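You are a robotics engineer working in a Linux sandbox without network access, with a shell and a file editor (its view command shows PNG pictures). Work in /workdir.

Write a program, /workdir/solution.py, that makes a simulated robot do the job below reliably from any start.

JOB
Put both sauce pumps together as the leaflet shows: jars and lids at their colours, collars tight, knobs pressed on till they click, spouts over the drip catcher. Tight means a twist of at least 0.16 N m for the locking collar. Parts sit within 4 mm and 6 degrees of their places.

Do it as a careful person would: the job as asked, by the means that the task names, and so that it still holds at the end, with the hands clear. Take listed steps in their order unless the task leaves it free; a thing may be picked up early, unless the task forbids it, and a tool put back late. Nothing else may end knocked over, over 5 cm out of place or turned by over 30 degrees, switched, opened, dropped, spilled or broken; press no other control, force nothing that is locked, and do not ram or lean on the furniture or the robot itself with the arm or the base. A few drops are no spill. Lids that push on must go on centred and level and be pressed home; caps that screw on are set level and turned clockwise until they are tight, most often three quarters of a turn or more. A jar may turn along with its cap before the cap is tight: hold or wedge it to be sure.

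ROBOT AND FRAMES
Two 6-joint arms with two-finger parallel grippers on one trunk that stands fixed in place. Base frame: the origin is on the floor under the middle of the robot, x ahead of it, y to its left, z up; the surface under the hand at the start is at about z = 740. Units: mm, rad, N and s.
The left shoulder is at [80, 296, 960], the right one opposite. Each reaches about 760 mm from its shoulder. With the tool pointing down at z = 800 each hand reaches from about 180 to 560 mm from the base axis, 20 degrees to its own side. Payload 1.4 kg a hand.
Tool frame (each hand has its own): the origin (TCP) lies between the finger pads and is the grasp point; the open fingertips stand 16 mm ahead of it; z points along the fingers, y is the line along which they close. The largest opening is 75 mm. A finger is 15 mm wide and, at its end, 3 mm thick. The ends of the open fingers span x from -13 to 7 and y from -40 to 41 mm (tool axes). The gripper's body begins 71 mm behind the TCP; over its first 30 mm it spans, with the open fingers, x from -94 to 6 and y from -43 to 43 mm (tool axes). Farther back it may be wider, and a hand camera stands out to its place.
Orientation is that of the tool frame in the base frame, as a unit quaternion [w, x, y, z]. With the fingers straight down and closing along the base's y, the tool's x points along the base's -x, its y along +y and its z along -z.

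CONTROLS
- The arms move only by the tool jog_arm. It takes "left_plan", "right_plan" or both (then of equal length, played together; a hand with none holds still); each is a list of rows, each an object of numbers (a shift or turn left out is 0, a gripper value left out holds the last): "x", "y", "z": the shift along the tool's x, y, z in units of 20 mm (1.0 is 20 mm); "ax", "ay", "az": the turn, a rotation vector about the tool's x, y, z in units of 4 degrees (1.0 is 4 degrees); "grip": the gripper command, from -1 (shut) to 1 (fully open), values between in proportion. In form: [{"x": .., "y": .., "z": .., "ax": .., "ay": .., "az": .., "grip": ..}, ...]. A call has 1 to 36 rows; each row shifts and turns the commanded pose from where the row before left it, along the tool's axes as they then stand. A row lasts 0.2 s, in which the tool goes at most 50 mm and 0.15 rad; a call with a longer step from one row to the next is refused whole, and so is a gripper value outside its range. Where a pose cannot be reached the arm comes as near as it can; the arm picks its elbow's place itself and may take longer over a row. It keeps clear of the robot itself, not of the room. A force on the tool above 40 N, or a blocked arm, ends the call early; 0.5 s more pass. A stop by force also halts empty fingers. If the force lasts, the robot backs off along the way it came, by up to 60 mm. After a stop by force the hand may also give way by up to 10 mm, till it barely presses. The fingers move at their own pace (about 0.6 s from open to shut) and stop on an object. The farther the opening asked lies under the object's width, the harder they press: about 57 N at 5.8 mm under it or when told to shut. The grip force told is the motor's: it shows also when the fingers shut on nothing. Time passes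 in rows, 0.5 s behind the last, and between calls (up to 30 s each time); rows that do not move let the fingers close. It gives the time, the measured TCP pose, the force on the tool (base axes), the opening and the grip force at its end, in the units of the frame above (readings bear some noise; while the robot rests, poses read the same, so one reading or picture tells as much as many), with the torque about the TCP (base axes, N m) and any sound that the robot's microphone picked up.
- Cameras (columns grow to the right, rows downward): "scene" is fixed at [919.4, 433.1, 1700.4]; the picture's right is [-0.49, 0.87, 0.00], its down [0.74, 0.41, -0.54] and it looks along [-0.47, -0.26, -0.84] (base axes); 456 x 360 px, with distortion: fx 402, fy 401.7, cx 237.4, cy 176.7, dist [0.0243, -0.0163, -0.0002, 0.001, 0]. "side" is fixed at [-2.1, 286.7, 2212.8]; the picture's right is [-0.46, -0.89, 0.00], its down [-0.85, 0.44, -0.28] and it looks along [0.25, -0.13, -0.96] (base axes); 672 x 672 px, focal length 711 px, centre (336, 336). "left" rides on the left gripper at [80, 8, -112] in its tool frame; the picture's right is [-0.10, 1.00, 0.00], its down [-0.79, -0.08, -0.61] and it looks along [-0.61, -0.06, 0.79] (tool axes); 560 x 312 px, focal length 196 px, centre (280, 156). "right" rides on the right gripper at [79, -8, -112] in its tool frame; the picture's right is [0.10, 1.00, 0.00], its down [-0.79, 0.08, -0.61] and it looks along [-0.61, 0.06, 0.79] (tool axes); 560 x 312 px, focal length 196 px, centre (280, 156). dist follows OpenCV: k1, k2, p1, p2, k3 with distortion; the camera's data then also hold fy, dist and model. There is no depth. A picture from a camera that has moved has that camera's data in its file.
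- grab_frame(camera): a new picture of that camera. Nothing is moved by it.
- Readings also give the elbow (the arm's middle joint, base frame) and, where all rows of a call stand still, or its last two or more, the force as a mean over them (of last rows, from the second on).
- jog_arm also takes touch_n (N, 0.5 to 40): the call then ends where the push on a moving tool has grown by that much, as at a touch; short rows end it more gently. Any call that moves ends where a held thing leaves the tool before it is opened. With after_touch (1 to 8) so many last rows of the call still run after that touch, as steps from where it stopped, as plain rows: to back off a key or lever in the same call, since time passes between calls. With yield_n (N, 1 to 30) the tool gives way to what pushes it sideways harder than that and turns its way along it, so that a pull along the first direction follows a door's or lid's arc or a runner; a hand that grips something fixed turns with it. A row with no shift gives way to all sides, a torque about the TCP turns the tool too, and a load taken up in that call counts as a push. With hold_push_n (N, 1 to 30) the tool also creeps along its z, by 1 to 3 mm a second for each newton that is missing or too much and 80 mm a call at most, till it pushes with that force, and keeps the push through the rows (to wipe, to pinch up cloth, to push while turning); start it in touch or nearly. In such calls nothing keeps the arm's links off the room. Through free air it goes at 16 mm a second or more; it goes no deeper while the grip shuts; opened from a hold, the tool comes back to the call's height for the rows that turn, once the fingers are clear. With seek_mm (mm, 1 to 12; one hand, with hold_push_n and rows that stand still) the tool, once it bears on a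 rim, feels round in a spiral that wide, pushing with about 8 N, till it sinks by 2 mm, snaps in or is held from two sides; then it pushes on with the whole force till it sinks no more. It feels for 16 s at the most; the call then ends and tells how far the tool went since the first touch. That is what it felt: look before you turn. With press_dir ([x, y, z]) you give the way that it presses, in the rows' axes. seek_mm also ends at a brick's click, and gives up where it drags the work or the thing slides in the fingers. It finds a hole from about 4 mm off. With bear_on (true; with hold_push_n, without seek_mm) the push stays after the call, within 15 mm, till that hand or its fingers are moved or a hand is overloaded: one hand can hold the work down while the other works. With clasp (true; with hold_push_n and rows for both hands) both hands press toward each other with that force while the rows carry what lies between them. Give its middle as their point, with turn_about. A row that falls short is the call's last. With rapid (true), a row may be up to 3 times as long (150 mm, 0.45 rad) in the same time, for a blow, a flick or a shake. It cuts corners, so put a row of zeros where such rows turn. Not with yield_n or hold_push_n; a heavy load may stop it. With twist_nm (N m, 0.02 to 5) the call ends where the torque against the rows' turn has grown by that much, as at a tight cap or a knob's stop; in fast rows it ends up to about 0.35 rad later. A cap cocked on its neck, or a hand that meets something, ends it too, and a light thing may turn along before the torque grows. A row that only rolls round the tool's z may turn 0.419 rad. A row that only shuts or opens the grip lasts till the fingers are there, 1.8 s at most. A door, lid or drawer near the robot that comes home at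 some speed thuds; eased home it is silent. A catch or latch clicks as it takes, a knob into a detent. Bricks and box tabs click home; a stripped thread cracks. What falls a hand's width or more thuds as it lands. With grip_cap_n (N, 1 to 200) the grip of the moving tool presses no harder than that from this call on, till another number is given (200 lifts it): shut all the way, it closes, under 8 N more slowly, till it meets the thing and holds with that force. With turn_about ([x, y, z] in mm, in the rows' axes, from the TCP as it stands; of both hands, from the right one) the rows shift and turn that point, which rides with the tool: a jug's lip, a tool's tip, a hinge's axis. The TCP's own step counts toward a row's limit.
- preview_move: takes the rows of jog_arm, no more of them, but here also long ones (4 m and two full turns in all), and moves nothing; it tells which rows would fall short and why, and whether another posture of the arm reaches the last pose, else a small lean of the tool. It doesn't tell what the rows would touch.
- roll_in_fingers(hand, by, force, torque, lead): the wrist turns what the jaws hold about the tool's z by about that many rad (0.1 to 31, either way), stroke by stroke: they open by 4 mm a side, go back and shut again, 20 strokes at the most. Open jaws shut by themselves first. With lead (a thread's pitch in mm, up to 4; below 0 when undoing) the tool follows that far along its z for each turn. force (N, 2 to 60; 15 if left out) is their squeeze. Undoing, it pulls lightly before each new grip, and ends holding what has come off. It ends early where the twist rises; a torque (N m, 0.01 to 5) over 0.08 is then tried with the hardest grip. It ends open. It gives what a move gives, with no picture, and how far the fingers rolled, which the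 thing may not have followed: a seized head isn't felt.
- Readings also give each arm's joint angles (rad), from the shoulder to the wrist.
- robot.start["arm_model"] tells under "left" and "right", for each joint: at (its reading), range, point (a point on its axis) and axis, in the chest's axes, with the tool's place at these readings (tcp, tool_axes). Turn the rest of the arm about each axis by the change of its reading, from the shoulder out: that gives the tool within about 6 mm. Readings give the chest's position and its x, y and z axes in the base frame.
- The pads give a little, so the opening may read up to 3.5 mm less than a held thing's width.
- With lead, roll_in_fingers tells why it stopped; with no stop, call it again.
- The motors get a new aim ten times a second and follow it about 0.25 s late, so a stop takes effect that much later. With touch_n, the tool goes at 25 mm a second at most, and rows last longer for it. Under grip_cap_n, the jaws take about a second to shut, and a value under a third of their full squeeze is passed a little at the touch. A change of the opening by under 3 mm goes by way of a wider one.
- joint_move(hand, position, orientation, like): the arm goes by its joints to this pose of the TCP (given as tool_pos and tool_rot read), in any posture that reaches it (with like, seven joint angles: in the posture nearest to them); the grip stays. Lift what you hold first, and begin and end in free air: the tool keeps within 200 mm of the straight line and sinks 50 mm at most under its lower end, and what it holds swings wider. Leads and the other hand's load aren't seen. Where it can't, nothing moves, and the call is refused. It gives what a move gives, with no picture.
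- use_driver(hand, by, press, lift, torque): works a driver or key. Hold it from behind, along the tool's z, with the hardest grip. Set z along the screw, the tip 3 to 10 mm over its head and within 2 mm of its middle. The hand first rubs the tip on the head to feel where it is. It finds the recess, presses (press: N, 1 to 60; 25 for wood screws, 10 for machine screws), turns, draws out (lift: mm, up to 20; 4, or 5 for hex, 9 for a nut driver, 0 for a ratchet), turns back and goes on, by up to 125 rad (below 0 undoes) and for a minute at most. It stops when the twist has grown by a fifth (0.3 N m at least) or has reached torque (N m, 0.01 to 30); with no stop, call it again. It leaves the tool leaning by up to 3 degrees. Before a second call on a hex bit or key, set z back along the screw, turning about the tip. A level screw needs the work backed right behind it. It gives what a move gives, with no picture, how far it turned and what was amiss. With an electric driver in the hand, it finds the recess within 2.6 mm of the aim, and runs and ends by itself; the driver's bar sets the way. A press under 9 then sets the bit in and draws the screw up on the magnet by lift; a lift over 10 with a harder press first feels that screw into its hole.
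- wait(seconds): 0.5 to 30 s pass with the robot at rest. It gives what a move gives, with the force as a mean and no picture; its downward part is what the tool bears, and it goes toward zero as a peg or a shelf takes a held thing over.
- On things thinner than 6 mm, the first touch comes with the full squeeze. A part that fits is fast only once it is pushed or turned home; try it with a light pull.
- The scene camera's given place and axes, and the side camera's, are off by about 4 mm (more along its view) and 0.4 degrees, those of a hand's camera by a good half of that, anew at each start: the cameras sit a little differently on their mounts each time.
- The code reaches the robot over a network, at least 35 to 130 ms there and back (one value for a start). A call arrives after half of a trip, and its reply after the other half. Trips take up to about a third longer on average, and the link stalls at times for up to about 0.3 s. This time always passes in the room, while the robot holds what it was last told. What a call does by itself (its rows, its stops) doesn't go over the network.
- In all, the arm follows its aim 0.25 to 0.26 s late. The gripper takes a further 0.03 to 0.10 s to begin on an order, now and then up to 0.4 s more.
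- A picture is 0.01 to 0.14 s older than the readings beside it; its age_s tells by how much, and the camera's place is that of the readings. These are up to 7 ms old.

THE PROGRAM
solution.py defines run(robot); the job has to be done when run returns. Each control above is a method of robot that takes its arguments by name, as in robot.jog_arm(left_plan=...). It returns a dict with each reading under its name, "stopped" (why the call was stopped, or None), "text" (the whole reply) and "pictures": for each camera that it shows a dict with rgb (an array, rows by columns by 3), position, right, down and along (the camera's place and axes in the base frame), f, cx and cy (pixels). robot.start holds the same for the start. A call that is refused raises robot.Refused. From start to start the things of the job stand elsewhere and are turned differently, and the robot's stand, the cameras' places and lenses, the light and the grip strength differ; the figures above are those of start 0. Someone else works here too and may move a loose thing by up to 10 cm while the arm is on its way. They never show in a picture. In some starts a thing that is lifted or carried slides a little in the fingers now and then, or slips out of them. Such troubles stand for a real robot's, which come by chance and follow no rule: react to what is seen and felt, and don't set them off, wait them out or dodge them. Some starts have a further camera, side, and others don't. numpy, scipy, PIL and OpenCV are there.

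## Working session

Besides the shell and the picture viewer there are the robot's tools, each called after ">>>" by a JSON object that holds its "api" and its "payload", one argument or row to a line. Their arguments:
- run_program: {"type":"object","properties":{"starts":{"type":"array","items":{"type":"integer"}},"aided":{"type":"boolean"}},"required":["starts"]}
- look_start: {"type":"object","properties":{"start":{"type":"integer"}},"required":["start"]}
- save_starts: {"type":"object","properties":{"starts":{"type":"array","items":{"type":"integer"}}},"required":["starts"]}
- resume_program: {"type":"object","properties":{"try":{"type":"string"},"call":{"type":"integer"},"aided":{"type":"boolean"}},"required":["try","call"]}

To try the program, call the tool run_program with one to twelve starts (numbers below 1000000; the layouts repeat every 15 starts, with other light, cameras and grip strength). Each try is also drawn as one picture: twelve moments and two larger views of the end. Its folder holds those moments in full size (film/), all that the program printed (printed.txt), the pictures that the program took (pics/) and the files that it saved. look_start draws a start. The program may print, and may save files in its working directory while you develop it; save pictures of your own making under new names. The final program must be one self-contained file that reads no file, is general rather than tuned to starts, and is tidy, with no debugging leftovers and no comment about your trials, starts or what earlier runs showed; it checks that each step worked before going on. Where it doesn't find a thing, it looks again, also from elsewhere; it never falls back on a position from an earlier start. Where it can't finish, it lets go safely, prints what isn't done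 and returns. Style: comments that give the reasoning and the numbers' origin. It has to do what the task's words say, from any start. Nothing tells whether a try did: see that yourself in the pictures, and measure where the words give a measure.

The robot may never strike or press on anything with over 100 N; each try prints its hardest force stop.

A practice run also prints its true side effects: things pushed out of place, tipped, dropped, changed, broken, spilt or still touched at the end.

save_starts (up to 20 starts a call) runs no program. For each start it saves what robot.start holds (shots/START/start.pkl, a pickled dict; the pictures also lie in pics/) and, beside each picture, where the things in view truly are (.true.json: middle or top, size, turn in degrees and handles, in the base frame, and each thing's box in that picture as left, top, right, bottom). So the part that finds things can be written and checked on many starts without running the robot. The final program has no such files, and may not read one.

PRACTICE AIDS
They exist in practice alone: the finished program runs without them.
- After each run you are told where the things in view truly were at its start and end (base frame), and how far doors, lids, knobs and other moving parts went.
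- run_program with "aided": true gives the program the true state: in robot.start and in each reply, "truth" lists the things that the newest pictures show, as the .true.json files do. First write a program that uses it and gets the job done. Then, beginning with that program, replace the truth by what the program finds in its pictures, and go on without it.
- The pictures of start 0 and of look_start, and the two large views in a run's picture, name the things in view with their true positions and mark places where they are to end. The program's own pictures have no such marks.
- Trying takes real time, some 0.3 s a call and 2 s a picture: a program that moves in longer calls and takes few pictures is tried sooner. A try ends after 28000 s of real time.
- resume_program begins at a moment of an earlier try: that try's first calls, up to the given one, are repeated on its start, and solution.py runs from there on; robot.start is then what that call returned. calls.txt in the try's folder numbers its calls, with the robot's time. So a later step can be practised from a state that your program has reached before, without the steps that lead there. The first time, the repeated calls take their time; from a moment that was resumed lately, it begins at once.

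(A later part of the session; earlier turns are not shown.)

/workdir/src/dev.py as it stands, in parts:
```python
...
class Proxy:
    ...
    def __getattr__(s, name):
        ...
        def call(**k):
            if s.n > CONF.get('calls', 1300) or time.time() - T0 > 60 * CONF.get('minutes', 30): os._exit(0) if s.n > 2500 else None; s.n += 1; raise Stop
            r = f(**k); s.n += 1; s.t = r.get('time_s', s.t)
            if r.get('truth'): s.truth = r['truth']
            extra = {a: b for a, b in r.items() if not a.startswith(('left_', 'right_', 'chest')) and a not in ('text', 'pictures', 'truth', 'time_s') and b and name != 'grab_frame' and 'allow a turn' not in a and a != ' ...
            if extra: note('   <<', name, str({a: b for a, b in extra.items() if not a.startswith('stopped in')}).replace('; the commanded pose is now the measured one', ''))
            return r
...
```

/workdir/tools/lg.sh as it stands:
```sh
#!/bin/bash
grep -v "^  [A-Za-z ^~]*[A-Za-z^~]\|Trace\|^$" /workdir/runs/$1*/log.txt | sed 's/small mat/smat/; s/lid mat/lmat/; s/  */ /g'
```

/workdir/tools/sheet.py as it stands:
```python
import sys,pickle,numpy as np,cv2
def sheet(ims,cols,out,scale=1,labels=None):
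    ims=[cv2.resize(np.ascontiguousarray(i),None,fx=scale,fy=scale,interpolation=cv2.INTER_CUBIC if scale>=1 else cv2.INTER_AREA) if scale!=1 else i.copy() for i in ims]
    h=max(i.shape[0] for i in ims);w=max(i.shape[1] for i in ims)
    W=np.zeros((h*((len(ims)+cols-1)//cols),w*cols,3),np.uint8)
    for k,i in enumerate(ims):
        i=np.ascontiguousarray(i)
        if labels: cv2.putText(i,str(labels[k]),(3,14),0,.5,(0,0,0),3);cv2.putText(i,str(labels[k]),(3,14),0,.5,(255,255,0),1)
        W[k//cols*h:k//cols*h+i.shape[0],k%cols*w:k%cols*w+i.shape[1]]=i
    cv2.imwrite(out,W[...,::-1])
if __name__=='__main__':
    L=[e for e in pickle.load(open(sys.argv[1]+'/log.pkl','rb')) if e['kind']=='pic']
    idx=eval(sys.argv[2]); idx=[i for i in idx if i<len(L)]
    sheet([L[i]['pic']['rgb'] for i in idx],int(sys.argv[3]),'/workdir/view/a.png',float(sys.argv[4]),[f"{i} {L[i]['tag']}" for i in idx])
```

>>> {"api": "run_program", "payload": {
  "starts": [8,9,10,11,12,13,14,4],
  "aided": true
}}

```text
start 8: the program ran to its end; ended at 899 s after 618 calls; force stops 0; side effects: none; picture: runs/025_start8/film.png
truly, at the start (base frame, mm): pump stand middle [387.0, 100.0, 766.0], turned -89.0 degrees; drip catcher middle [262.0, 465.0, 757.0], turned -82.0 degrees; red sauce jar middle [366.0, 443.0, 790.0], turned -82.0 degrees; pump body middle [560.0, 553.0, 797.0], turned -114.0 degrees; red jar lid middle [326.0, 312.0, 764.0], turned -82.0 degrees; valve ball middle [300.0, -167.0, 755.0], turned -2.0 degrees; pump spring middle [210.0, -60.0, 762.0], turned -169.0 degrees; pump plunger middle [500.0, -55.0, 792.0], turned -90.0 degrees; pump spout middle [510.0, -242.0, 756.0], turned 90.0 degrees; yellow sauce jar middle [344.0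, 593.0, 788.0], turned 43.0 degrees; pump body middle [633.0, 441.0, 792.0], turned 70.0 degrees; yellow jar lid middle [467.0, 331.0, 764.0], turned -82.0 degrees; valve ball middle [543.0, -136.0, 755.0], turned -8.0 degrees; pump spring middle [350.0, -259.0, 770.0], turned -105.0 degrees; pump plunger middle [500.0, -125.0, 792.0], turned -90.0 degrees; pump spout middle [525.0, -334.0, 752.0], turned 97.0 degrees
truly, at the end (base frame, mm): pump stand middle [352.0, 92.0, 766.0], turned -87.0 degrees; drip catcher middle [293.0, 88.0, 756.0], turned -87.0 degrees; red sauce jar middle [381.0, 144.0, 790.0], turned -87.0 degrees; pump body middle [386.0, 44.0, 804.0], turned -87.0 degrees; red jar lid middle [379.0, 142.0, 837.0], turned -88.0 degrees; valve ball middle [400.0, 143.0, 767.0], turned -28.0 degrees; pump spring middle [210.0, -60.0, 762.0], turned -169.0 degrees; pump plunger middle [500.0, -55.0, 792.0], turned -90.0 degrees; pump spout middle [510.0, -242.0, 756.0], turned 90.0 degrees; yellow sauce jar middle [385.0, 44.0, 790.0], turned 94.0 degrees; pump body middle [380.0, 143.0, 804.0], turned -87.0 degrees; yellow jar lid middle [387.0, 44.0, 837.0], turned -87.0 degrees; valve ball middle [405.0, 45.0, 767.0], turned -30.0 degrees; pump spring middle [400.0, 144.0, 800.0], turned -131.0 degrees; pump plunger middle [500.0, -125.0, 792.0], turned -90.0 degrees; pump spout middle [526.0, -334.0, 752.0], turned 98.0 degrees
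Not done: spring (yellow), plunger (red), plunger (yellow), collar (red), collar (yellow), knob (red), knob (yellow), spout (red), spout (yellow); no way was found to move the spring

start 9: the program ran to its end; ended at 648 s after 428 calls; force stops 0; side effects: none; picture: runs/025_start9/film.png
truly, at the start (base frame, mm): pump stand middle [383.0, 66.0, 766.0], turned -87.0 degrees; drip catcher middle [313.0, 415.0, 757.0], turned 97.0 degrees; red sauce jar middle [405.0, 383.0, 790.0], turned -175.0 degrees; pump body middle [562.0, 472.0, 800.0], turned 167.0 degrees; red jar lid middle [363.0, 282.0, 764.0], turned -86.0 degrees; valve ball middle [527.0, 3.0, 747.0], turned -145.0 degrees; pump spring middle [579.0, 122.0, 762.0], turned 27.0 degrees; pump plunger middle [550.0, -105.0, 792.0], turned -90.0 degrees; pump spout middle [519.0, -240.0, 756.0], turned -116.0 degrees; yellow sauce jar middle [382.0, 586.0, 787.0], turned 10.0 degrees; pump body middle [701.0, 387.0, 792.0], turned -169.0 degrees; yellow jar lid middle [506.0, 292.0, 764.0], turned -86.0 degrees; valve ball middle [678.0, -222.0, 747.0], turned -173.0 degrees; pump spring middle [552.0, -58.0, 762.0], turned 155.0 degrees; pump plunger middle [550.0, -175.0, 792.0], turned -90.0 degrees; pump spout middle [471.0, -360.0, 752.0], turned 170.0 degrees
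truly, at the end (base frame, mm): pump stand middle [370.0, 81.0, 766.0], turned -89.0 degrees; drip catcher middle [310.0, 79.0, 756.0], turned 91.0 degrees; red sauce jar middle [405.0, 383.0, 790.0], turned -175.0 degrees; pump body middle [562.0, 472.0, 800.0], turned 167.0 degrees; red jar lid middle [363.0, 282.0, 764.0], turned -86.0 degrees; valve ball middle [527.0, 3.0, 747.0], turned -145.0 degrees; pump spring middle [579.0, 122.0, 762.0], turned 27.0 degrees; pump plunger middle [550.0, -105.0, 792.0], turned -90.0 degrees; pump spout middle [519.0, -240.0, 756.0], turned -116.0 degrees; yellow sauce jar middle [382.0, 586.0, 787.0], turned 10.0 degrees; pump body middle [701.0, 387.0, 792.0], turned -169.0 degrees; yellow jar lid middle [506.0, 292.0, 764.0], turned -86.0 degrees; valve ball middle [678.0, -222.0, 747.0], turned -173.0 degrees; pump spring middle [552.0, -58.0, 762.0], turned 155.0 degrees; pump plunger middle [550.0, -175.0, 792.0], turned -90.0 degrees; pump spout middle [471.0, -360.0, 752.0], turned 170.0 degrees
Not done: catcher, red jar (red), yellow jar (yellow), body (red), body (yellow), red lid (red), yellow lid (yellow), ball (red), ball (yellow), spring (red), spring (yellow), plunger (red), plunger (yellow), collar (red), collar (yellow), knob (red), knob (yellow), spout (red), spout (yellow); no catcher is to be seen

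start 10: the program ran to its end; ended at 1444 s after 938 calls; force stops 0; side effects: none; picture: runs/025_start10/film.png
truly, at the start (base frame, mm): pump stand middle [497.0, 76.0, 766.0], turned -90.0 degrees; drip catcher middle [298.0, 396.0, 757.0], turned -94.0 degrees; red sauce jar middle [400.0, 371.0, 790.0], turned 94.0 degrees; pump body middle [662.0, 373.0, 792.0], turned -134.0 degrees; red jar lid middle [370.0, 245.0, 764.0], turned -90.0 degrees; valve ball middle [337.0, -259.0, 755.0], turned 154.0 degrees; pump spring middle [419.0, -147.0, 770.0], turned -91.0 degrees; pump plunger middle [555.0, -102.0, 792.0], turned -90.0 degrees; pump spout middle [504.0, -276.0, 756.0], turned -72.0 degrees; yellow sauce jar middle [534.0, 554.0, 782.0], turned -103.0 degrees; pump body middle [539.0, 370.0, 800.0], turned -90.0 degrees; yellow jar lid middle [513.0, 245.0, 764.0], turned -90.0 degrees; valve ball middle [523.0, -219.0, 755.0], turned -137.0 degrees; pump spring middle [358.0, 117.0, 762.0], turned -3.0 degrees; pump plunger middle [555.0, -172.0, 792.0], turned -90.0 degrees; pump spout middle [472.0, -463.0, 748.0], turned -7.0 degrees
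truly, at the end (base frame, mm): pump stand middle [364.0, 94.0, 766.0], turned -88.0 degrees; drip catcher middle [305.0, 91.0, 756.0], turned -88.0 degrees; red sauce jar middle [395.0, 145.0, 790.0], turned 92.0 degrees; pump body middle [399.0, 44.0, 804.0], turned -88.0 degrees; red jar lid middle [395.0, 143.0, 837.0], turned -88.0 degrees; valve ball middle [420.0, 44.0, 767.0], turned 89.0 degrees; pump spring middle [415.0, 144.0, 800.0], turned -53.0 degrees; pump plunger middle [415.0, 145.0, 867.0], turned -39.0 degrees; pump spout middle [335.0, 141.0, 853.0], turned -86.0 degrees; yellow sauce jar middle [398.0, 45.0, 790.0], turned -89.0 degrees; pump body middle [396.0, 144.0, 804.0], turned -88.0 degrees; yellow jar lid middle [399.0, 45.0, 837.0], turned -89.0 degrees; valve ball middle [416.0, 145.0, 767.0], turned 118.0 degrees; pump spring middle [419.0, 45.0, 800.0], turned 122.0 degrees; pump plunger middle [419.0, 45.0, 867.0], turned -54.0 degrees; pump spout middle [339.0, 42.0, 853.0], turned -88.0 degrees

start 11: the program ran to its end; ended at 1156 s after 723 calls; force stops 0; side effects: none; picture: runs/025_start11/film.png
truly, at the start (base frame, mm): pump stand middle [505.0, 223.0, 766.0], turned -93.0 degrees; drip catcher middle [333.0, 556.0, 757.0], turned -91.0 degrees; red sauce jar middle [433.0, 519.0, 790.0], turned -91.0 degrees; pump body middle [578.0, 619.0, 800.0], turned -25.0 degrees; red jar lid middle [374.0, 395.0, 764.0], turned -91.0 degrees; valve ball middle [428.0, -32.0, 755.0], turned -124.0 degrees; pump spring middle [481.0, -152.0, 770.0], turned -12.0 degrees; pump plunger middle [565.0, 52.0, 792.0], turned -91.0 degrees; pump spout middle [580.0, -115.0, 756.0], turned -54.0 degrees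; yellow sauce jar middle [445.0, 656.0, 790.0], turned -1.0 degrees; pump body middle [545.0, 517.0, 800.0], turned -91.0 degrees; yellow jar lid middle [517.0, 393.0, 764.0], turned -91.0 degrees; valve ball middle [267.0, 220.0, 747.0], turned 157.0 degrees; pump spring middle [370.0, 313.0, 762.0], turned -53.0 degrees; pump plunger middle [563.0, -18.0, 792.0], turned -91.0 degrees; pump spout middle [532.0, -217.0, 752.0], turned 70.0 degrees
truly, at the end (base frame, mm): pump stand middle [427.0, 205.0, 766.0], turned -90.0 degrees; drip catcher middle [368.0, 205.0, 756.0], turned -90.0 degrees; red sauce jar middle [459.0, 256.0, 790.0], turned -91.0 degrees; pump body middle [459.0, 156.0, 804.0], turned -92.0 degrees; red jar lid middle [459.0, 255.0, 837.0], turned -91.0 degrees; valve ball middle [478.0, 155.0, 767.0], turned 72.0 degrees; pump spring middle [478.0, 155.0, 800.0], turned 63.0 degrees; pump plunger middle [479.0, 255.0, 867.0], turned -63.0 degrees; pump spout middle [399.0, 257.0, 853.0], turned -92.0 degrees; yellow sauce jar middle [459.0, 156.0, 790.0], turned -91.0 degrees; pump body middle [459.0, 255.0, 804.0], turned -92.0 degrees; yellow jar lid middle [458.0, 155.0, 837.0], turned -91.0 degrees; valve ball middle [480.0, 255.0, 767.0], turned 125.0 degrees; pump spring middle [479.0, 254.0, 800.0], turned 140.0 degrees; pump plunger middle [478.0, 155.0, 867.0], turned -123.0 degrees; pump spout middle [398.0, 157.0, 853.0], turned -91.0 degrees

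start 12: the program ran to its end; ended at 1261 s after 824 calls; force stops 0; side effects: none; picture: runs/025_start12/film.png
truly, at the start (base frame, mm): pump stand middle [544.0, 114.0, 766.0], turned -101.0 degrees; drip catcher middle [373.0, 466.0, 757.0], turned -92.0 degrees; red sauce jar middle [503.0, 407.0, 790.0], turned 10.0 degrees; pump body middle [615.0, 445.0, 800.0], turned 172.0 degrees; red jar lid middle [410.0, 304.0, 764.0], turned -92.0 degrees; valve ball middle [616.0, -175.0, 755.0], turned -100.0 degrees; pump spring middle [398.0, 90.0, 762.0], turned -165.0 degrees; pump plunger middle [599.0, -49.0, 792.0], turned -90.0 degrees; pump spout middle [541.0, -281.0, 756.0], turned -15.0 degrees; yellow sauce jar middle [498.0, 532.0, 790.0], turned -49.0 degrees; pump body middle [761.0, 433.0, 792.0], turned 165.0 degrees; yellow jar lid middle [553.0, 299.0, 764.0], turned -92.0 degrees; valve ball middle [424.0, -60.0, 755.0], turned -119.0 degrees; pump spring middle [420.0, -283.0, 770.0], turned -43.0 degrees; pump plunger middle [599.0, -119.0, 792.0], turned -90.0 degrees; pump spout middle [638.0, -410.0, 748.0], turned -15.0 degrees
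truly, at the end (base frame, mm): pump stand middle [423.0, 141.0, 766.0], turned -99.0 degrees; drip catcher middle [364.0, 152.0, 756.0], turned -100.0 degrees; red sauce jar middle [462.0, 185.0, 790.0], turned 80.0 degrees; pump body middle [461.0, 185.0, 804.0], turned -100.0 degrees; red jar lid middle [462.0, 184.0, 837.0], turned -100.0 degrees; valve ball middle [468.0, 82.0, 767.0], turned -123.0 degrees; pump spring middle [480.0, 181.0, 800.0], turned -18.0 degrees; pump plunger middle [481.0, 181.0, 867.0], turned -33.0 degrees; pump spout middle [401.0, 195.0, 853.0], turned -99.0 degrees; yellow sauce jar middle [447.0, 86.0, 790.0], turned -99.0 degrees; pump body middle [448.0, 85.0, 804.0], turned -99.0 degrees; yellow jar lid middle [448.0, 84.0, 837.0], turned -99.0 degrees; pump spring middle [467.0, 81.0, 800.0], turned -69.0 degrees; pump plunger middle [467.0, 82.0, 867.0], turned -97.0 degrees; pump spout middle [388.0, 94.0, 853.0], turned -97.0 degrees; locking collar middle [481.0, 181.0, 852.0], turned 74.0 degrees

start 13: the program ran to its end; ended at 716 s after 454 calls; force stops 4, the hardest at 45 N; side effects: none; picture: runs/025_start13/film.png
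truly, at the start (base frame, mm): pump stand middle [296.0, 118.0, 766.0], turned -18.0 degrees; drip catcher middle [183.0, 488.0, 755.0], turned 87.0 degrees; red sauce jar middle [327.0, 420.0, 790.0], turned -90.0 degrees; pump body middle [606.0, 552.0, 792.0], turned 152.0 degrees; red jar lid middle [270.0, 295.0, 764.0], turned -90.0 degrees; valve ball middle [174.0, -32.0, 747.0], turned -65.0 degrees; pump spring middle [220.0, -382.0, 762.0], turned 52.0 degrees; pump plunger middle [450.0, -55.0, 792.0], turned -90.0 degrees; pump spout middle [505.0, -190.0, 754.0], turned 164.0 degrees; yellow sauce jar middle [288.0, 636.0, 782.0], turned -71.0 degrees; pump body middle [484.0, 437.0, 800.0], turned 152.0 degrees; yellow jar lid middle [413.0, 295.0, 764.0], turned -90.0 degrees; valve ball middle [266.0, -60.0, 755.0], turned -174.0 degrees; pump spring middle [498.0, 159.0, 762.0], turned -12.0 degrees; pump plunger middle [450.0, -125.0, 792.0], turned -90.0 degrees; pump spout middle [483.0, -320.0, 750.0], turned 121.0 degrees
truly, at the end (base frame, mm): pump stand middle [296.0, 118.0, 766.0], turned -18.0 degrees; drip catcher middle [272.0, 59.0, 762.0], turned -18.0 degrees; red sauce jar middle [327.0, 420.0, 790.0], turned -90.0 degrees; pump body middle [606.0, 552.0, 792.0], turned 152.0 degrees; red jar lid middle [270.0, 295.0, 764.0], turned -90.0 degrees; valve ball middle [174.0, -32.0, 747.0], turned -65.0 degrees; pump spring middle [220.0, -382.0, 762.0], turned 52.0 degrees; pump plunger middle [450.0, -55.0, 792.0], turned -90.0 degrees; pump spout middle [505.0, -190.0, 754.0], turned 164.0 degrees; yellow sauce jar middle [288.0, 636.0, 782.0], turned -71.0 degrees; pump body middle [484.0, 437.0, 800.0], turned 152.0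 degrees; yellow jar lid middle [413.0, 295.0, 764.0], turned -90.0 degrees; valve ball middle [266.0, -60.0, 755.0], turned -174.0 degrees; pump spring middle [498.0, 159.0, 762.0], turned -12.0 degrees; pump plunger middle [450.0, -125.0, 792.0], turned -90.0 degrees; pump spout middle [483.0, -320.0, 750.0], turned 121.0 degrees
Not done: catcher, red jar (red), yellow jar (yellow), body (red), body (yellow), red lid (red), yellow lid (yellow), ball (red), ball (yellow), spring (red), spring (yellow), plunger (red), plunger (yellow), collar (red), collar (yellow), knob (red), knob (yellow), spout (red), spout (yellow); no catcher is to be seen

start 14: the program ran to its end; ended at 1318 s after 823 calls; force stops 0; side effects: none; picture: runs/025_start14/film.png
truly, at the start (base frame, mm): pump stand middle [459.0, 123.0, 766.0], turned -84.0 degrees; drip catcher middle [258.0, 501.0, 757.0], turned -92.0 degrees; red sauce jar middle [388.0, 441.0, 790.0], turned -1.0 degrees; pump body middle [496.0, 558.0, 800.0], turned -178.0 degrees; red jar lid middle [296.0, 340.0, 764.0], turned -92.0 degrees; valve ball middle [231.0, 261.0, 747.0], turned -51.0 degrees; pump spring middle [257.0, -115.0, 770.0], turned 116.0 degrees; pump plunger middle [500.0, -55.0, 792.0], turned -90.0 degrees; pump spout middle [438.0, -174.0, 756.0], turned -116.0 degrees; yellow sauce jar middle [360.0, 555.0, 790.0], turned -92.0 degrees; pump body middle [504.0, 448.0, 800.0], turned -101.0 degrees; yellow jar lid middle [439.0, 335.0, 764.0], turned -92.0 degrees; valve ball middle [447.0, -301.0, 755.0], turned 63.0 degrees; pump spring middle [348.0, 8.0, 750.0], turned -179.0 degrees; pump plunger middle [500.0, -125.0, 792.0], turned -90.0 degrees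; pump spout middle [609.0, -323.0, 748.0], turned 43.0 degrees
truly, at the end (base frame, mm): pump stand middle [329.0, 91.0, 766.0], turned -81.0 degrees; drip catcher middle [270.0, 81.0, 756.0], turned 100.0 degrees; red sauce jar middle [353.0, 145.0, 790.0], turned -82.0 degrees; pump body middle [368.0, 46.0, 804.0], turned -82.0 degrees; red jar lid middle [353.0, 145.0, 837.0], turned -83.0 degrees; pump spring middle [372.0, 148.0, 800.0], turned 125.0 degrees; pump plunger middle [373.0, 147.0, 867.0], turned 49.0 degrees; pump spout middle [293.0, 137.0, 853.0], turned -83.0 degrees; yellow sauce jar middle [368.0, 47.0, 790.0], turned -82.0 degrees; pump body middle [353.0, 144.0, 804.0], turned -82.0 degrees; yellow jar lid middle [368.0, 45.0, 837.0], turned -82.0 degrees; valve ball middle [388.0, 49.0, 767.0], turned -142.0 degrees; pump spring middle [388.0, 49.0, 800.0], turned 161.0 degrees; pump plunger middle [388.0, 49.0, 867.0], turned -111.0 degrees; pump spout middle [308.0, 37.0, 853.0], turned -81.0 degrees; locking collar middle [373.0, 147.0, 852.0], turned 83.0 degrees

start 4: the program ran to its end; ended at 616 s after 422 calls; force stops 0; side effects: none; picture: runs/025_start4/film.png
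truly, at the start (base frame, mm): pump stand middle [521.0, 51.0, 766.0], turned -175.0 degrees; drip catcher middle [377.0, 405.0, 757.0], turned -90.0 degrees; red sauce jar middle [477.0, 333.0, 790.0], turned 104.0 degrees; pump body middle [704.0, 566.0, 792.0], turned 158.0 degrees; red jar lid middle [420.0, 245.0, 764.0], turned -90.0 degrees; valve ball middle [504.0, -297.0, 755.0], turned -96.0 degrees; pump spring middle [505.0, -157.0, 770.0], turned -100.0 degrees; pump plunger middle [600.0, -105.0, 792.0], turned -90.0 degrees; pump spout middle [577.0, -265.0, 782.0], turned -90.0 degrees; yellow sauce jar middle [521.0, 507.0, 790.0], turned 123.0 degrees; pump body middle [634.0, 367.0, 800.0], turned -172.0 degrees; yellow jar lid middle [563.0, 245.0, 764.0], turned -90.0 degrees; valve ball middle [356.0, -212.0, 755.0], turned 100.0 degrees; pump spring middle [313.0, -245.0, 762.0], turned 88.0 degrees; pump plunger middle [600.0, -175.0, 792.0], turned -90.0 degrees; pump spout middle [643.0, -308.0, 752.0], turned 158.0 degrees
truly, at the end (base frame, mm): pump stand middle [418.0, 83.0, 766.0], turned -172.0 degrees; drip catcher middle [410.0, 144.0, 756.0], turned -172.0 degrees; red sauce jar middle [477.0, 333.0, 790.0], turned 104.0 degrees; pump body middle [704.0, 566.0, 792.0], turned 158.0 degrees; red jar lid middle [420.0, 245.0, 764.0], turned -90.0 degrees; valve ball middle [504.0, -297.0, 755.0], turned -96.0 degrees; pump spring middle [505.0, -157.0, 770.0], turned -100.0 degrees; pump plunger middle [600.0, -105.0, 792.0], turned -90.0 degrees; pump spout middle [577.0, -265.0, 782.0], turned -90.0 degrees; yellow sauce jar middle [521.0, 507.0, 790.0], turned 123.0 degrees; pump body middle [634.0, 367.0, 800.0], turned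 -172.0 degrees; yellow jar lid middle [563.0, 245.0, 764.0], turned -90.0 degrees; valve ball middle [356.0, -212.0, 755.0], turned 100.0 degrees; pump spring middle [313.0, -245.0, 762.0], turned 88.0 degrees; pump plunger middle [600.0, -175.0, 792.0], turned -90.0 degrees; pump spout middle [643.0, -308.0, 752.0], turned 158.0 degrees
Not done: catcher, red jar (red), yellow jar (yellow), body (red), body (yellow), red lid (red), yellow lid (yellow), ball (red), ball (yellow), spring (red), spring (yellow), plunger (red), plunger (yellow), collar (red), collar (yellow), knob (red), knob (yellow), spout (red), spout (yellow); no catcher is to be seen
```

```bash
cd /workdir; for s in 9 13 4; do echo == $s; grep -vE "MARK|   fit" runs/025_start$s/log.txt | sed 's/  */ /g' | cut -c1-170 | awk '/LEG catcher/{p=1} p' | head -26; done
```

```text
== 9
 52 90 LEG catcher [317.5 414.8 748.1] left True False 0.70 2.00
 53 92 << joint_move {'head pan, tilt': [0.089, 1.031]}
 54 96 << jog_arm {'head pan, tilt': [0.089, 1.031]}
 55 96 change [-0.3 0.1 -0.2][ 0. 0. -0.1]
 56 98 << jog_arm {'head pan, tilt': [0.089, 1.031]}
 56 98 at [-3.6 -1.5 -2.1]
 57 98 seen [-2.9 -2. -2.4]
 58 99 << jog_arm {'head pan, tilt': [0.089, 1.031]}
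 59 100 << jog_arm {'head pan, tilt': [0.089, 1.031]}
 59 100 settled [ 0.6 -0.1 0.1]
 60 101 << jog_arm {'head pan, tilt': [0.089, 1.031]}
 60 101 width 2.10 2.00 59.50
 61 103 << jog_arm {'head pan, tilt': [0.089, 1.031]}
 62 103 in hand [-0.1 0.1 2.2][-2.4 0. -0.2]
 63 107 << jog_arm {'head pan, tilt': [0.089, 1.031]}
 65 108 << jog_arm {'head pan, tilt': [0.089, 1.031]}
 66 108 over [-1.2 0.9 4.8]
 67 110 << jog_arm {'head pan, tilt': [0.089, 1.031]}
 67 110 sank -3 [-1.3 0.6 7.1] [-0.4 2.4 5.5]
 68 113 << jog_arm {'head pan, tilt': [0.089, 1.031]}
 68 113 circled [-0.5 0.4 6.2] [0. 0. 6.4]
 69 114 << jog_arm {'head pan, tilt': [0.089, 1.031]}
 69 114 sank -4 [-0.5 0.5 7.3] [ 0. -1.6 7.9]
 70 115 << jog_arm {'head pan, tilt': [0.089, 1.031]}
 71 117 << jog_arm {'head pan, tilt': [0.089, 1.031]}
 72 117 SITS 0.61 415.28 [-1.3 -2.5 7.6][-1.2 1. 0.1]
== 13
 40 58 LEG catcher [188. 489.5 744.1] left True False 2.60 2.00
 41 87 << jog_arm {'head pan, tilt': [0.257, 1.11]}
 42 88 << joint_move {'head pan, tilt': [0.257, 1.11]}
 43 90 << jog_arm {'head pan, tilt': [0.257, 1.11]}
 44 90 change [-4. -0.2 -0. ][-0. -0. -0.2]
 45 92 << jog_arm {'head pan, tilt': [0.257, 1.11]}
 45 92 at [ 0. -0.6 0.3]
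 46 92 seen [ 0.2 -0.7 -0.7]
 46 92 settled [ 0.2 -0.7 -0.7]
 47 93 << jog_arm {'head pan, tilt': [0.257, 1.11]}
 47 93 width 1.90 2.00 51.10
 48 94 << jog_arm {'head pan, tilt': [0.257, 1.11]}
 49 94 in hand [-0.3 0.2 0.5][-0.2 0.7 -0. ]
 50 101 << jog_arm {'head pan, tilt': [0.257, 1.11]}
 51 101 TROUBLE the stand was lost from sight
 52 107 << jog_arm {'head pan, tilt': [0.257, 1.11]}
 53 109 << jog_arm {'stopped': 'stopped in row 7 (left hand): the force on the tool passed its limit at 45 N (the readings are from after the stop)', 'head pan, tilt': [0
 53 109 TROUBLE the left arm was stopped: stopped in row 7 (left hand): the force on the tool passed its limit at 45 N (the readings are from after the stop); the command
 54 110 << joint_move {'head pan, tilt': [0.257, 1.11]}
 55 111 << jog_arm {'head pan, tilt': [0.257, 1.11]}
 56 113 << jog_arm {'stopped': 'stopped in row 8 (left hand): the force on the tool passed its limit at 44 N (the readings are from after the stop)', 'head pan, tilt': [0
 56 113 TROUBLE the left arm was stopped: stopped in row 8 (left hand): the force on the tool passed its limit at 44 N (the readings are from after the stop); the command
 57 114 << joint_move {'head pan, tilt': [0.257, 1.11]}
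 58 116 << jog_arm {'head pan, tilt': [0.257, 1.11]}
 59 119 << jog_arm {'head pan, tilt': [0.257, 1.11]}
 60 123 << jog_arm {'stopped': 'stopped in row 21 (left hand): the force on the tool passed its limit at 40 N (the readings are from after the stop)', 'head pan, tilt': [
== 4
 54 93 LEG catcher [372.6 403.8 747.9] left True False 0.70 2.00
 57 101 change [ 1. 1.2 -0.2][-0. 0. 0.4]
 58 103 at [-0.9 -0. 0.4]
 59 103 seen [-0.7 -0.1 -0.6]
 59 103 settled [-0.7 -0.1 -0.6]
 60 104 width 1.90 2.00 58.90
 62 106 in hand [-0.2 -0.2 2.1][0.3 0.2 0.4]
 66 111 over [0.1 0.4 3.2]
 67 113 sank -3 [0.5 0.8 4.1] [ 0.6 -0.7 3.6]
 68 114 sank -4 [0.5 0.8 4.9] [-1.7 -0.5 4.2]
 71 117 SITS 0.50 360.18 [ 1.4 -2.3 5.9][ 1.4 -0.2 0.1]
 73 119 SITS 0.52 408.89 [2.1 1.4 7.5][ 0.5 -1.1 0. ]
 73 119 TROUBLE the catcher does not sit right
 73 119 LEG catcher [404. 138.3 754.8] left True False 1.10 2.00
 76 122 change [ 3.9 4.2 -7.9][ 0.2 -1.3 -0.1]
 76 122 TROUBLE the catcher lies otherwise than planned for
 76 122 LEG catcher [400.3 141.9 761.9] left True False 1.10 2.00
 79 124 change [-2.8 0.8 -1.4][1. 1.7 0.4]
 80 126 at [-3.2 -0.3 -1.6]
 81 126 seen [-2.6 -0.9 -1.1]
 82 127 settled [ 0.2 -0.9 0. ]
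 83 128 width 0.00 2.00 45.80
 85 131 TROUBLE the catcher was lost from sight
 123 178 FOUND in 7 missing ['catcher'] loose redjar(475,332)t0 yellowjar(518,507)t9 redlid(417,242)t0 yellowlid(561,243)t0 stand(415,79)t0 body(701,566)t0 body(632,366)t
 123 178 TROUBLE no catcher is to be seen
 162 232 FOUND in 7 missing ['catcher'] loose redjar(475,331)t0 yellowjar(518,507)t9 redlid(417,242)t0 yellowlid(561,243)t1 stand(415,79)t0 body(701,565)t0 body(632,366)t
```

```bash
cd /workdir; for s in 8 10 11 12 14; do echo == $s; grep -E "TROUBLE|<<|FOUND|END|COLLAR|Error" runs/025_start$s/log.txt | grep -v "heard" | sed 's/  */ /g' | cut -c1-150 | uniq -f2 | head -30; done
```

```text
== 8
 40 59 FOUND in 18 missing ['ball'] loose redjar(348,448)t0 yellowjar(323,599)t5 redlid(309,317)t0 yellowlid(451,336)t0 stand(374,104)t0 catcher(243,4
 226 320 TROUBLE no ball is to be seen
 264 368 FOUND in 5 missing [] loose stand(339,95)t0 collar(314,-402)t0 collar(242,-197)t2 knob(393,-227)t0 knob(396,-285)t0 plunger(490,-49)t0 plunge
 264 368 TROUBLE no way was found to move the ball
 303 426 FOUND in 7 missing ['ball'] loose stand(339,96)t0 collar(315,-401)t0 collar(242,-197)t2 knob(393,-227)t0 knob(396,-285)t0 plunger(490,-49)t0 
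 303 426 TROUBLE no ball is to be seen
 342 483 FOUND in 6 missing ['ball'] loose stand(339,95)t0 collar(315,-401)t0 collar(242,-197)t2 knob(393,-227)t0 knob(396,-285)t0 plunger(490,-49)t0 
 342 483 TROUBLE no ball is to be seen
 379 537 FOUND in 6 missing ['ball'] loose stand(339,96)t0 collar(315,-402)t1 collar(242,-198)t2 knob(393,-227)t1 knob(396,-285)t0 plunger(490,-49)t0 
 379 537 TROUBLE no ball is to be seen
 416 592 FOUND in 6 missing ['ball'] loose stand(339,96)t0 collar(315,-401)t1 collar(242,-198)t2 knob(393,-226)t1 knob(396,-285)t0 plunger(490,-49)t0 
 416 592 TROUBLE no ball is to be seen
 455 648 FOUND in 6 missing [] loose stand(339,99)t0 collar(315,-401)t1 collar(242,-197)t2 knob(393,-227)t1 knob(396,-285)t0 plunger(490,-50)t0 plunge
 482 689 TROUBLE the spring was lost from sight
 520 739 FOUND in 8 missing [] loose stand(339,96)t0 collar(314,-403)t1 collar(242,-198)t2 knob(393,-226)t1 knob(396,-285)t1 plunger(490,-49)t0 plunge
 541 776 TROUBLE no way was found to move the spring
 578 830 FOUND in 8 missing [] loose stand(339,95)t0 collar(314,-401)t1 collar(242,-197)t2 knob(393,-226)t1 knob(396,-285)t1 plunger(490,-49)t0 plunge
 578 830 TROUBLE no way was found to move the spring
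 617 891 FOUND in 6 missing [] loose stand(339,95)t0 collar(315,-401)t1 collar(242,-197)t1 knob(393,-226)t1 knob(396,-284)t1 plunger(490,-50)t0 plunge
 618 898 END cpu 119 MB 391
== 10
 40 55 FOUND in 15 missing [] loose redjar(403,368)t0 yellowjar(541,550)t0 redlid(371,242)t0 yellowlid(514,240)t0 stand(496,70)t0 catcher(300,395)t5 b
 98 148 TROUBLE the catcher does not sit right
 192 298 TROUBLE the catcher would not go in
 220 331 TROUBLE the catcher does not sit right
 249 374 TROUBLE the catcher lies otherwise than planned for
 622 933 << jog_arm {'stopped': 'stopped in row 19 (left hand): the torque grew by the amount asked'}
 637 947 COLLAR 1072.21 [ 1. 20.5 91.4]
 696 1097 << jog_arm {'stopped': 'stopped in row 10 (left hand): the torque grew by the amount asked'}
 711 1112 COLLAR 1071.71 [ 0.5 20.7 91. ]
 715 1118 TROUBLE the knob was lost from sight
 754 1168 FOUND in 6 missing [] loose stand(363,89)t0 knob(413,-370)t22 spout(496,-285)t93 spout(463,-471)t94 knob(470,-179)t0
 784 1213 TROUBLE the knob was lost from sight
 823 1264 FOUND in 5 missing [] loose stand(364,89)t0 spout(496,-284)t92 spout(464,-473)t94 knob(411,-366)t8
 938 1444 END cpu 113 MB 586
== 11
 40 59 FOUND in 18 missing [] loose redjar(442,519)t0 yellowjar(457,658)t10 redlid(381,394)t0 yellowlid(525,390)t0 stand(511,220)t0 catcher(343,557)t5
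 319 456 TROUBLE the spring would not go in
 500 779 << jog_arm {'stopped': 'stopped in row 24 (left hand): the torque grew by the amount asked'}
 515 794 COLLAR 1071.75 [-1.3 19.9 87.9]
 588 963 << jog_arm {'stopped': 'stopped in row 25 (left hand): the torque grew by the amount asked'}
 602 977 COLLAR 1073.81 [ 1. 20.7 89.7]
 723 1156 END cpu 72 MB 382
== 12
 40 56 FOUND in 35 missing ['body'] loose redjar(507,392)t0 yellowjar(505,517)t2 redlid(411,292)t0 yellowlid(553,283)t0 stand(540,98)t0 catcher(378,45
 160 233 TROUBLE no body is to be seen
 198 281 FOUND in 7 missing [] loose redlid(411,293)t0 yellowlid(553,283)t0 stand(419,128)t0 collar(349,-225)t1 collar(307,-368)t0 knob(421,-231)t0 kn
 499 761 << jog_arm {'stopped': 'stopped in row 19 (left hand): the torque grew by the amount asked'}
 513 774 COLLAR 1074.37 [ 0.4 20.6 91.1]
 663 1032 << jog_arm {'stopped': 'stopped in row 3 (left hand): the torque grew by the amount asked'}
 676 1044 COLLAR 1078.00 [ 0.9 20.3 89.7]
 824 1261 END cpu 124 MB 589
== 14
 1 8 << joint_move {'head pan, tilt': [0.267, 1.134]}
 2 9 << jog_arm {'head pan, tilt': [0.267, 1.134]}
 3 10 << joint_move {'head pan, tilt': [0.267, 1.134]}
 4 13 << jog_arm {'head pan, tilt': [0.267, 1.134]}
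 40 58 FOUND in 40 missing [] loose redjar(387,437)t0 yellowjar(360,549)t4 redlid(294,339)t0 yellowlid(437,330)t0 stand(456,119)t0 catcher(256,498)t1 
 41 89 << joint_move {'head pan, tilt': [0.267, 1.134]}
 42 92 << jog_arm {'head pan, tilt': [0.267, 1.134]}
 60 114 << joint_move {'head pan, tilt': [0.267, 1.134]}
 61 116 << jog_arm {'head pan, tilt': [0.267, 1.134]}
 74 135 << joint_move {'head pan, tilt': [0.267, 1.134]}
 75 139 << jog_arm {'head pan, tilt': [0.267, 1.134]}
 96 166 << joint_move {'head pan, tilt': [0.267, 1.134]}
 97 172 << jog_arm {'head pan, tilt': [0.267, 1.134]}
 115 192 << joint_move {'head pan, tilt': [0.267, 1.134]}
 116 195 << jog_arm {'head pan, tilt': [0.267, 1.134]}
 135 217 << joint_move {'head pan, tilt': [0.267, 1.134]}
 136 220 << jog_arm {'head pan, tilt': [0.267, 1.134]}
 158 246 << joint_move {'head pan, tilt': [0.267, 1.134]}
 159 249 << jog_arm {'head pan, tilt': [0.267, 1.134]}
 184 284 << joint_move {'head pan, tilt': [0.267, 1.134]}
 185 289 << jog_arm {'head pan, tilt': [0.267, 1.134]}
 207 314 << joint_move {'head pan, tilt': [0.267, 1.134]}
 208 316 << jog_arm {'head pan, tilt': [0.267, 1.134]}
 228 338 << joint_move {'head pan, tilt': [0.267, 1.134]}
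 229 342 << jog_arm {'head pan, tilt': [0.267, 1.134]}
 245 360 << joint_move {'head pan, tilt': [0.267, 1.134]}
 246 362 << jog_arm {'head pan, tilt': [0.267, 1.134]}
 261 387 << joint_move {'head pan, tilt': [0.267, 1.134]}
 262 391 << jog_arm {'head pan, tilt': [0.267, 1.134]}
 294 446 << joint_move {'head pan, tilt': [0.267, 1.134]}
```

```bash
cd /workdir; sed -i "s/and a != 'stops so far'/and a not in ('stops so far', 'head pan, tilt')/" src/dev.py; cat tools/l.sh tools/looks.py; W=150 bash tools/l.sh 025_start9 64 92 | grep -v "head pan" ; python3 tools/looks.py 025_start4 "[65,71,73,76]" 2 1.6
```

```text
#!/bin/bash
# l.sh run from to [pattern to drop]
awk -v a=$2 -v b=$3 '$1>=a && $1<=b' /workdir/runs/$1*/log.txt | grep -vE "${4:-~}" | sed 's/  */ /g; s/small mat/smat/; s/lid mat/lmat/' | cut -c1-${W:-170}
"""looks.py run "[calls]" cols scale [x0,y0,x1,y1] [raw]"""
import sys,glob,pickle,cv2,numpy as np
sys.path.insert(0,'/workdir/tools')
from sheet import sheet
run=glob.glob(f'/workdir/runs/{sys.argv[1]}*')[0]; s=float(sys.argv[4]); box=eval(sys.argv[5]) if len(sys.argv)>5 else (0,0,560,312); ims=[]; lab=[]
for n in eval(sys.argv[2]):
    try: D=pickle.load(open(f'{run}/looks/{n}.pkl','rb'))
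    except FileNotFoundError: continue
    if 'rgb' not in D:
        G=[int(l.split()[0]) for l in open(f'{run}/calls.txt') if 'grab' in l]; D['rgb']=cv2.imread(sorted(glob.glob(f'{run}/pics/*.png'))[4+G.index(n)])[...,::-1]
    im=D['rgb'][box[1]:box[3],box[0]:box[2]]; im=(255*(im/255.)**.75).astype(np.uint8)
    im=cv2.resize(np.ascontiguousarray(im),None,fx=s,fy=s,interpolation=cv2.INTER_CUBIC)
    try:
        if len(sys.argv)<7:
          for uv,fo in pickle.load(open(f'{run}/looks/{n}.pkl','rb'))['uv']:
            for (u,v),w in zip(uv.astype(float),fo): cv2.circle(im,(int((u-box[0]+.5)*s*4-2),int((v-box[1]+.5)*s*4-2)),2 if s<3 else 3,(0,0,255) if w>.3 else (255,0,255),-1,cv2.LINE_AA,2)
    except FileNotFoundError: pass
    ims.append(im); lab.append(n)
sheet(ims,int(sys.argv[3]),'/workdir/view/a.png',1,lab)
 64 107 fit smat:0.54/93/s0.8 stand:0.66/468/s1.4 catcher:0.81/275/s1.4
 66 108 fit lmat:0.00/0! stand:0.67/441/s1.5 catcher:0.76/276/s0.6
 66 108 over [-1.2 0.9 4.8]
 67 110 sank -3 [-1.3 0.6 7.1] [-0.4 2.4 5.5]
 68 113 circled [-0.5 0.4 6.2] [0. 0. 6.4]
 69 114 sank -4 [-0.5 0.5 7.3] [ 0. -1.6 7.9]
 72 117 fit smat:0.68/129/s0.9 stand:0.68/464/s1.6 catcher:0.61/415/s3.0
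 72 117 SITS 0.61 415.28 [-1.3 -2.5 7.6][-1.2 1. 0.1]
 74 119 fit smat:0.74/19/s0.7! stand:0.60/439/s1.0 catcher:0.72/393/s0.9
 74 119 SITS 0.72 392.67 [-0.3 -1.6 3.6][-2.8 0.6 0.2]
 74 119 TROUBLE the catcher does not sit right
 74 119 MARK 0 cpu 29
 74 119 LEG catcher [309.5 78.6 750.8] right True False 0.70 2.00
 78 127 fit smat:0.00/0! catcher:0.43/350/s2.9
 78 127 change [ 0.9 -0.7 -6.7][-6.8 1.3 0.4]
 78 127 TROUBLE the catcher lies otherwise than planned for
 78 127 MARK 0 cpu 30
 78 127 LEG catcher [307.1 76.9 754.9] left True False 1.10 2.00
 82 136 fit lmat:0.00/0! catcher:0.56/347/s2.0
 82 136 change [ 1.3 0. -5.2][ 1.7 1.3 -0.4]
 83 138 at [-2.1 -0.4 -1.4]
 84 138 fit lmat:0.00/0! catcher:0.50/261/s2.2
 84 138 seen [-0.9 -0.5 0.4]
 88 143 settled [ 1.1 -0.4 1.5]
 89 144 width 0.00 2.00 45.50
 91 146 TROUBLE the catcher was lost from sight
 91 146 MARK 0 cpu 30
```

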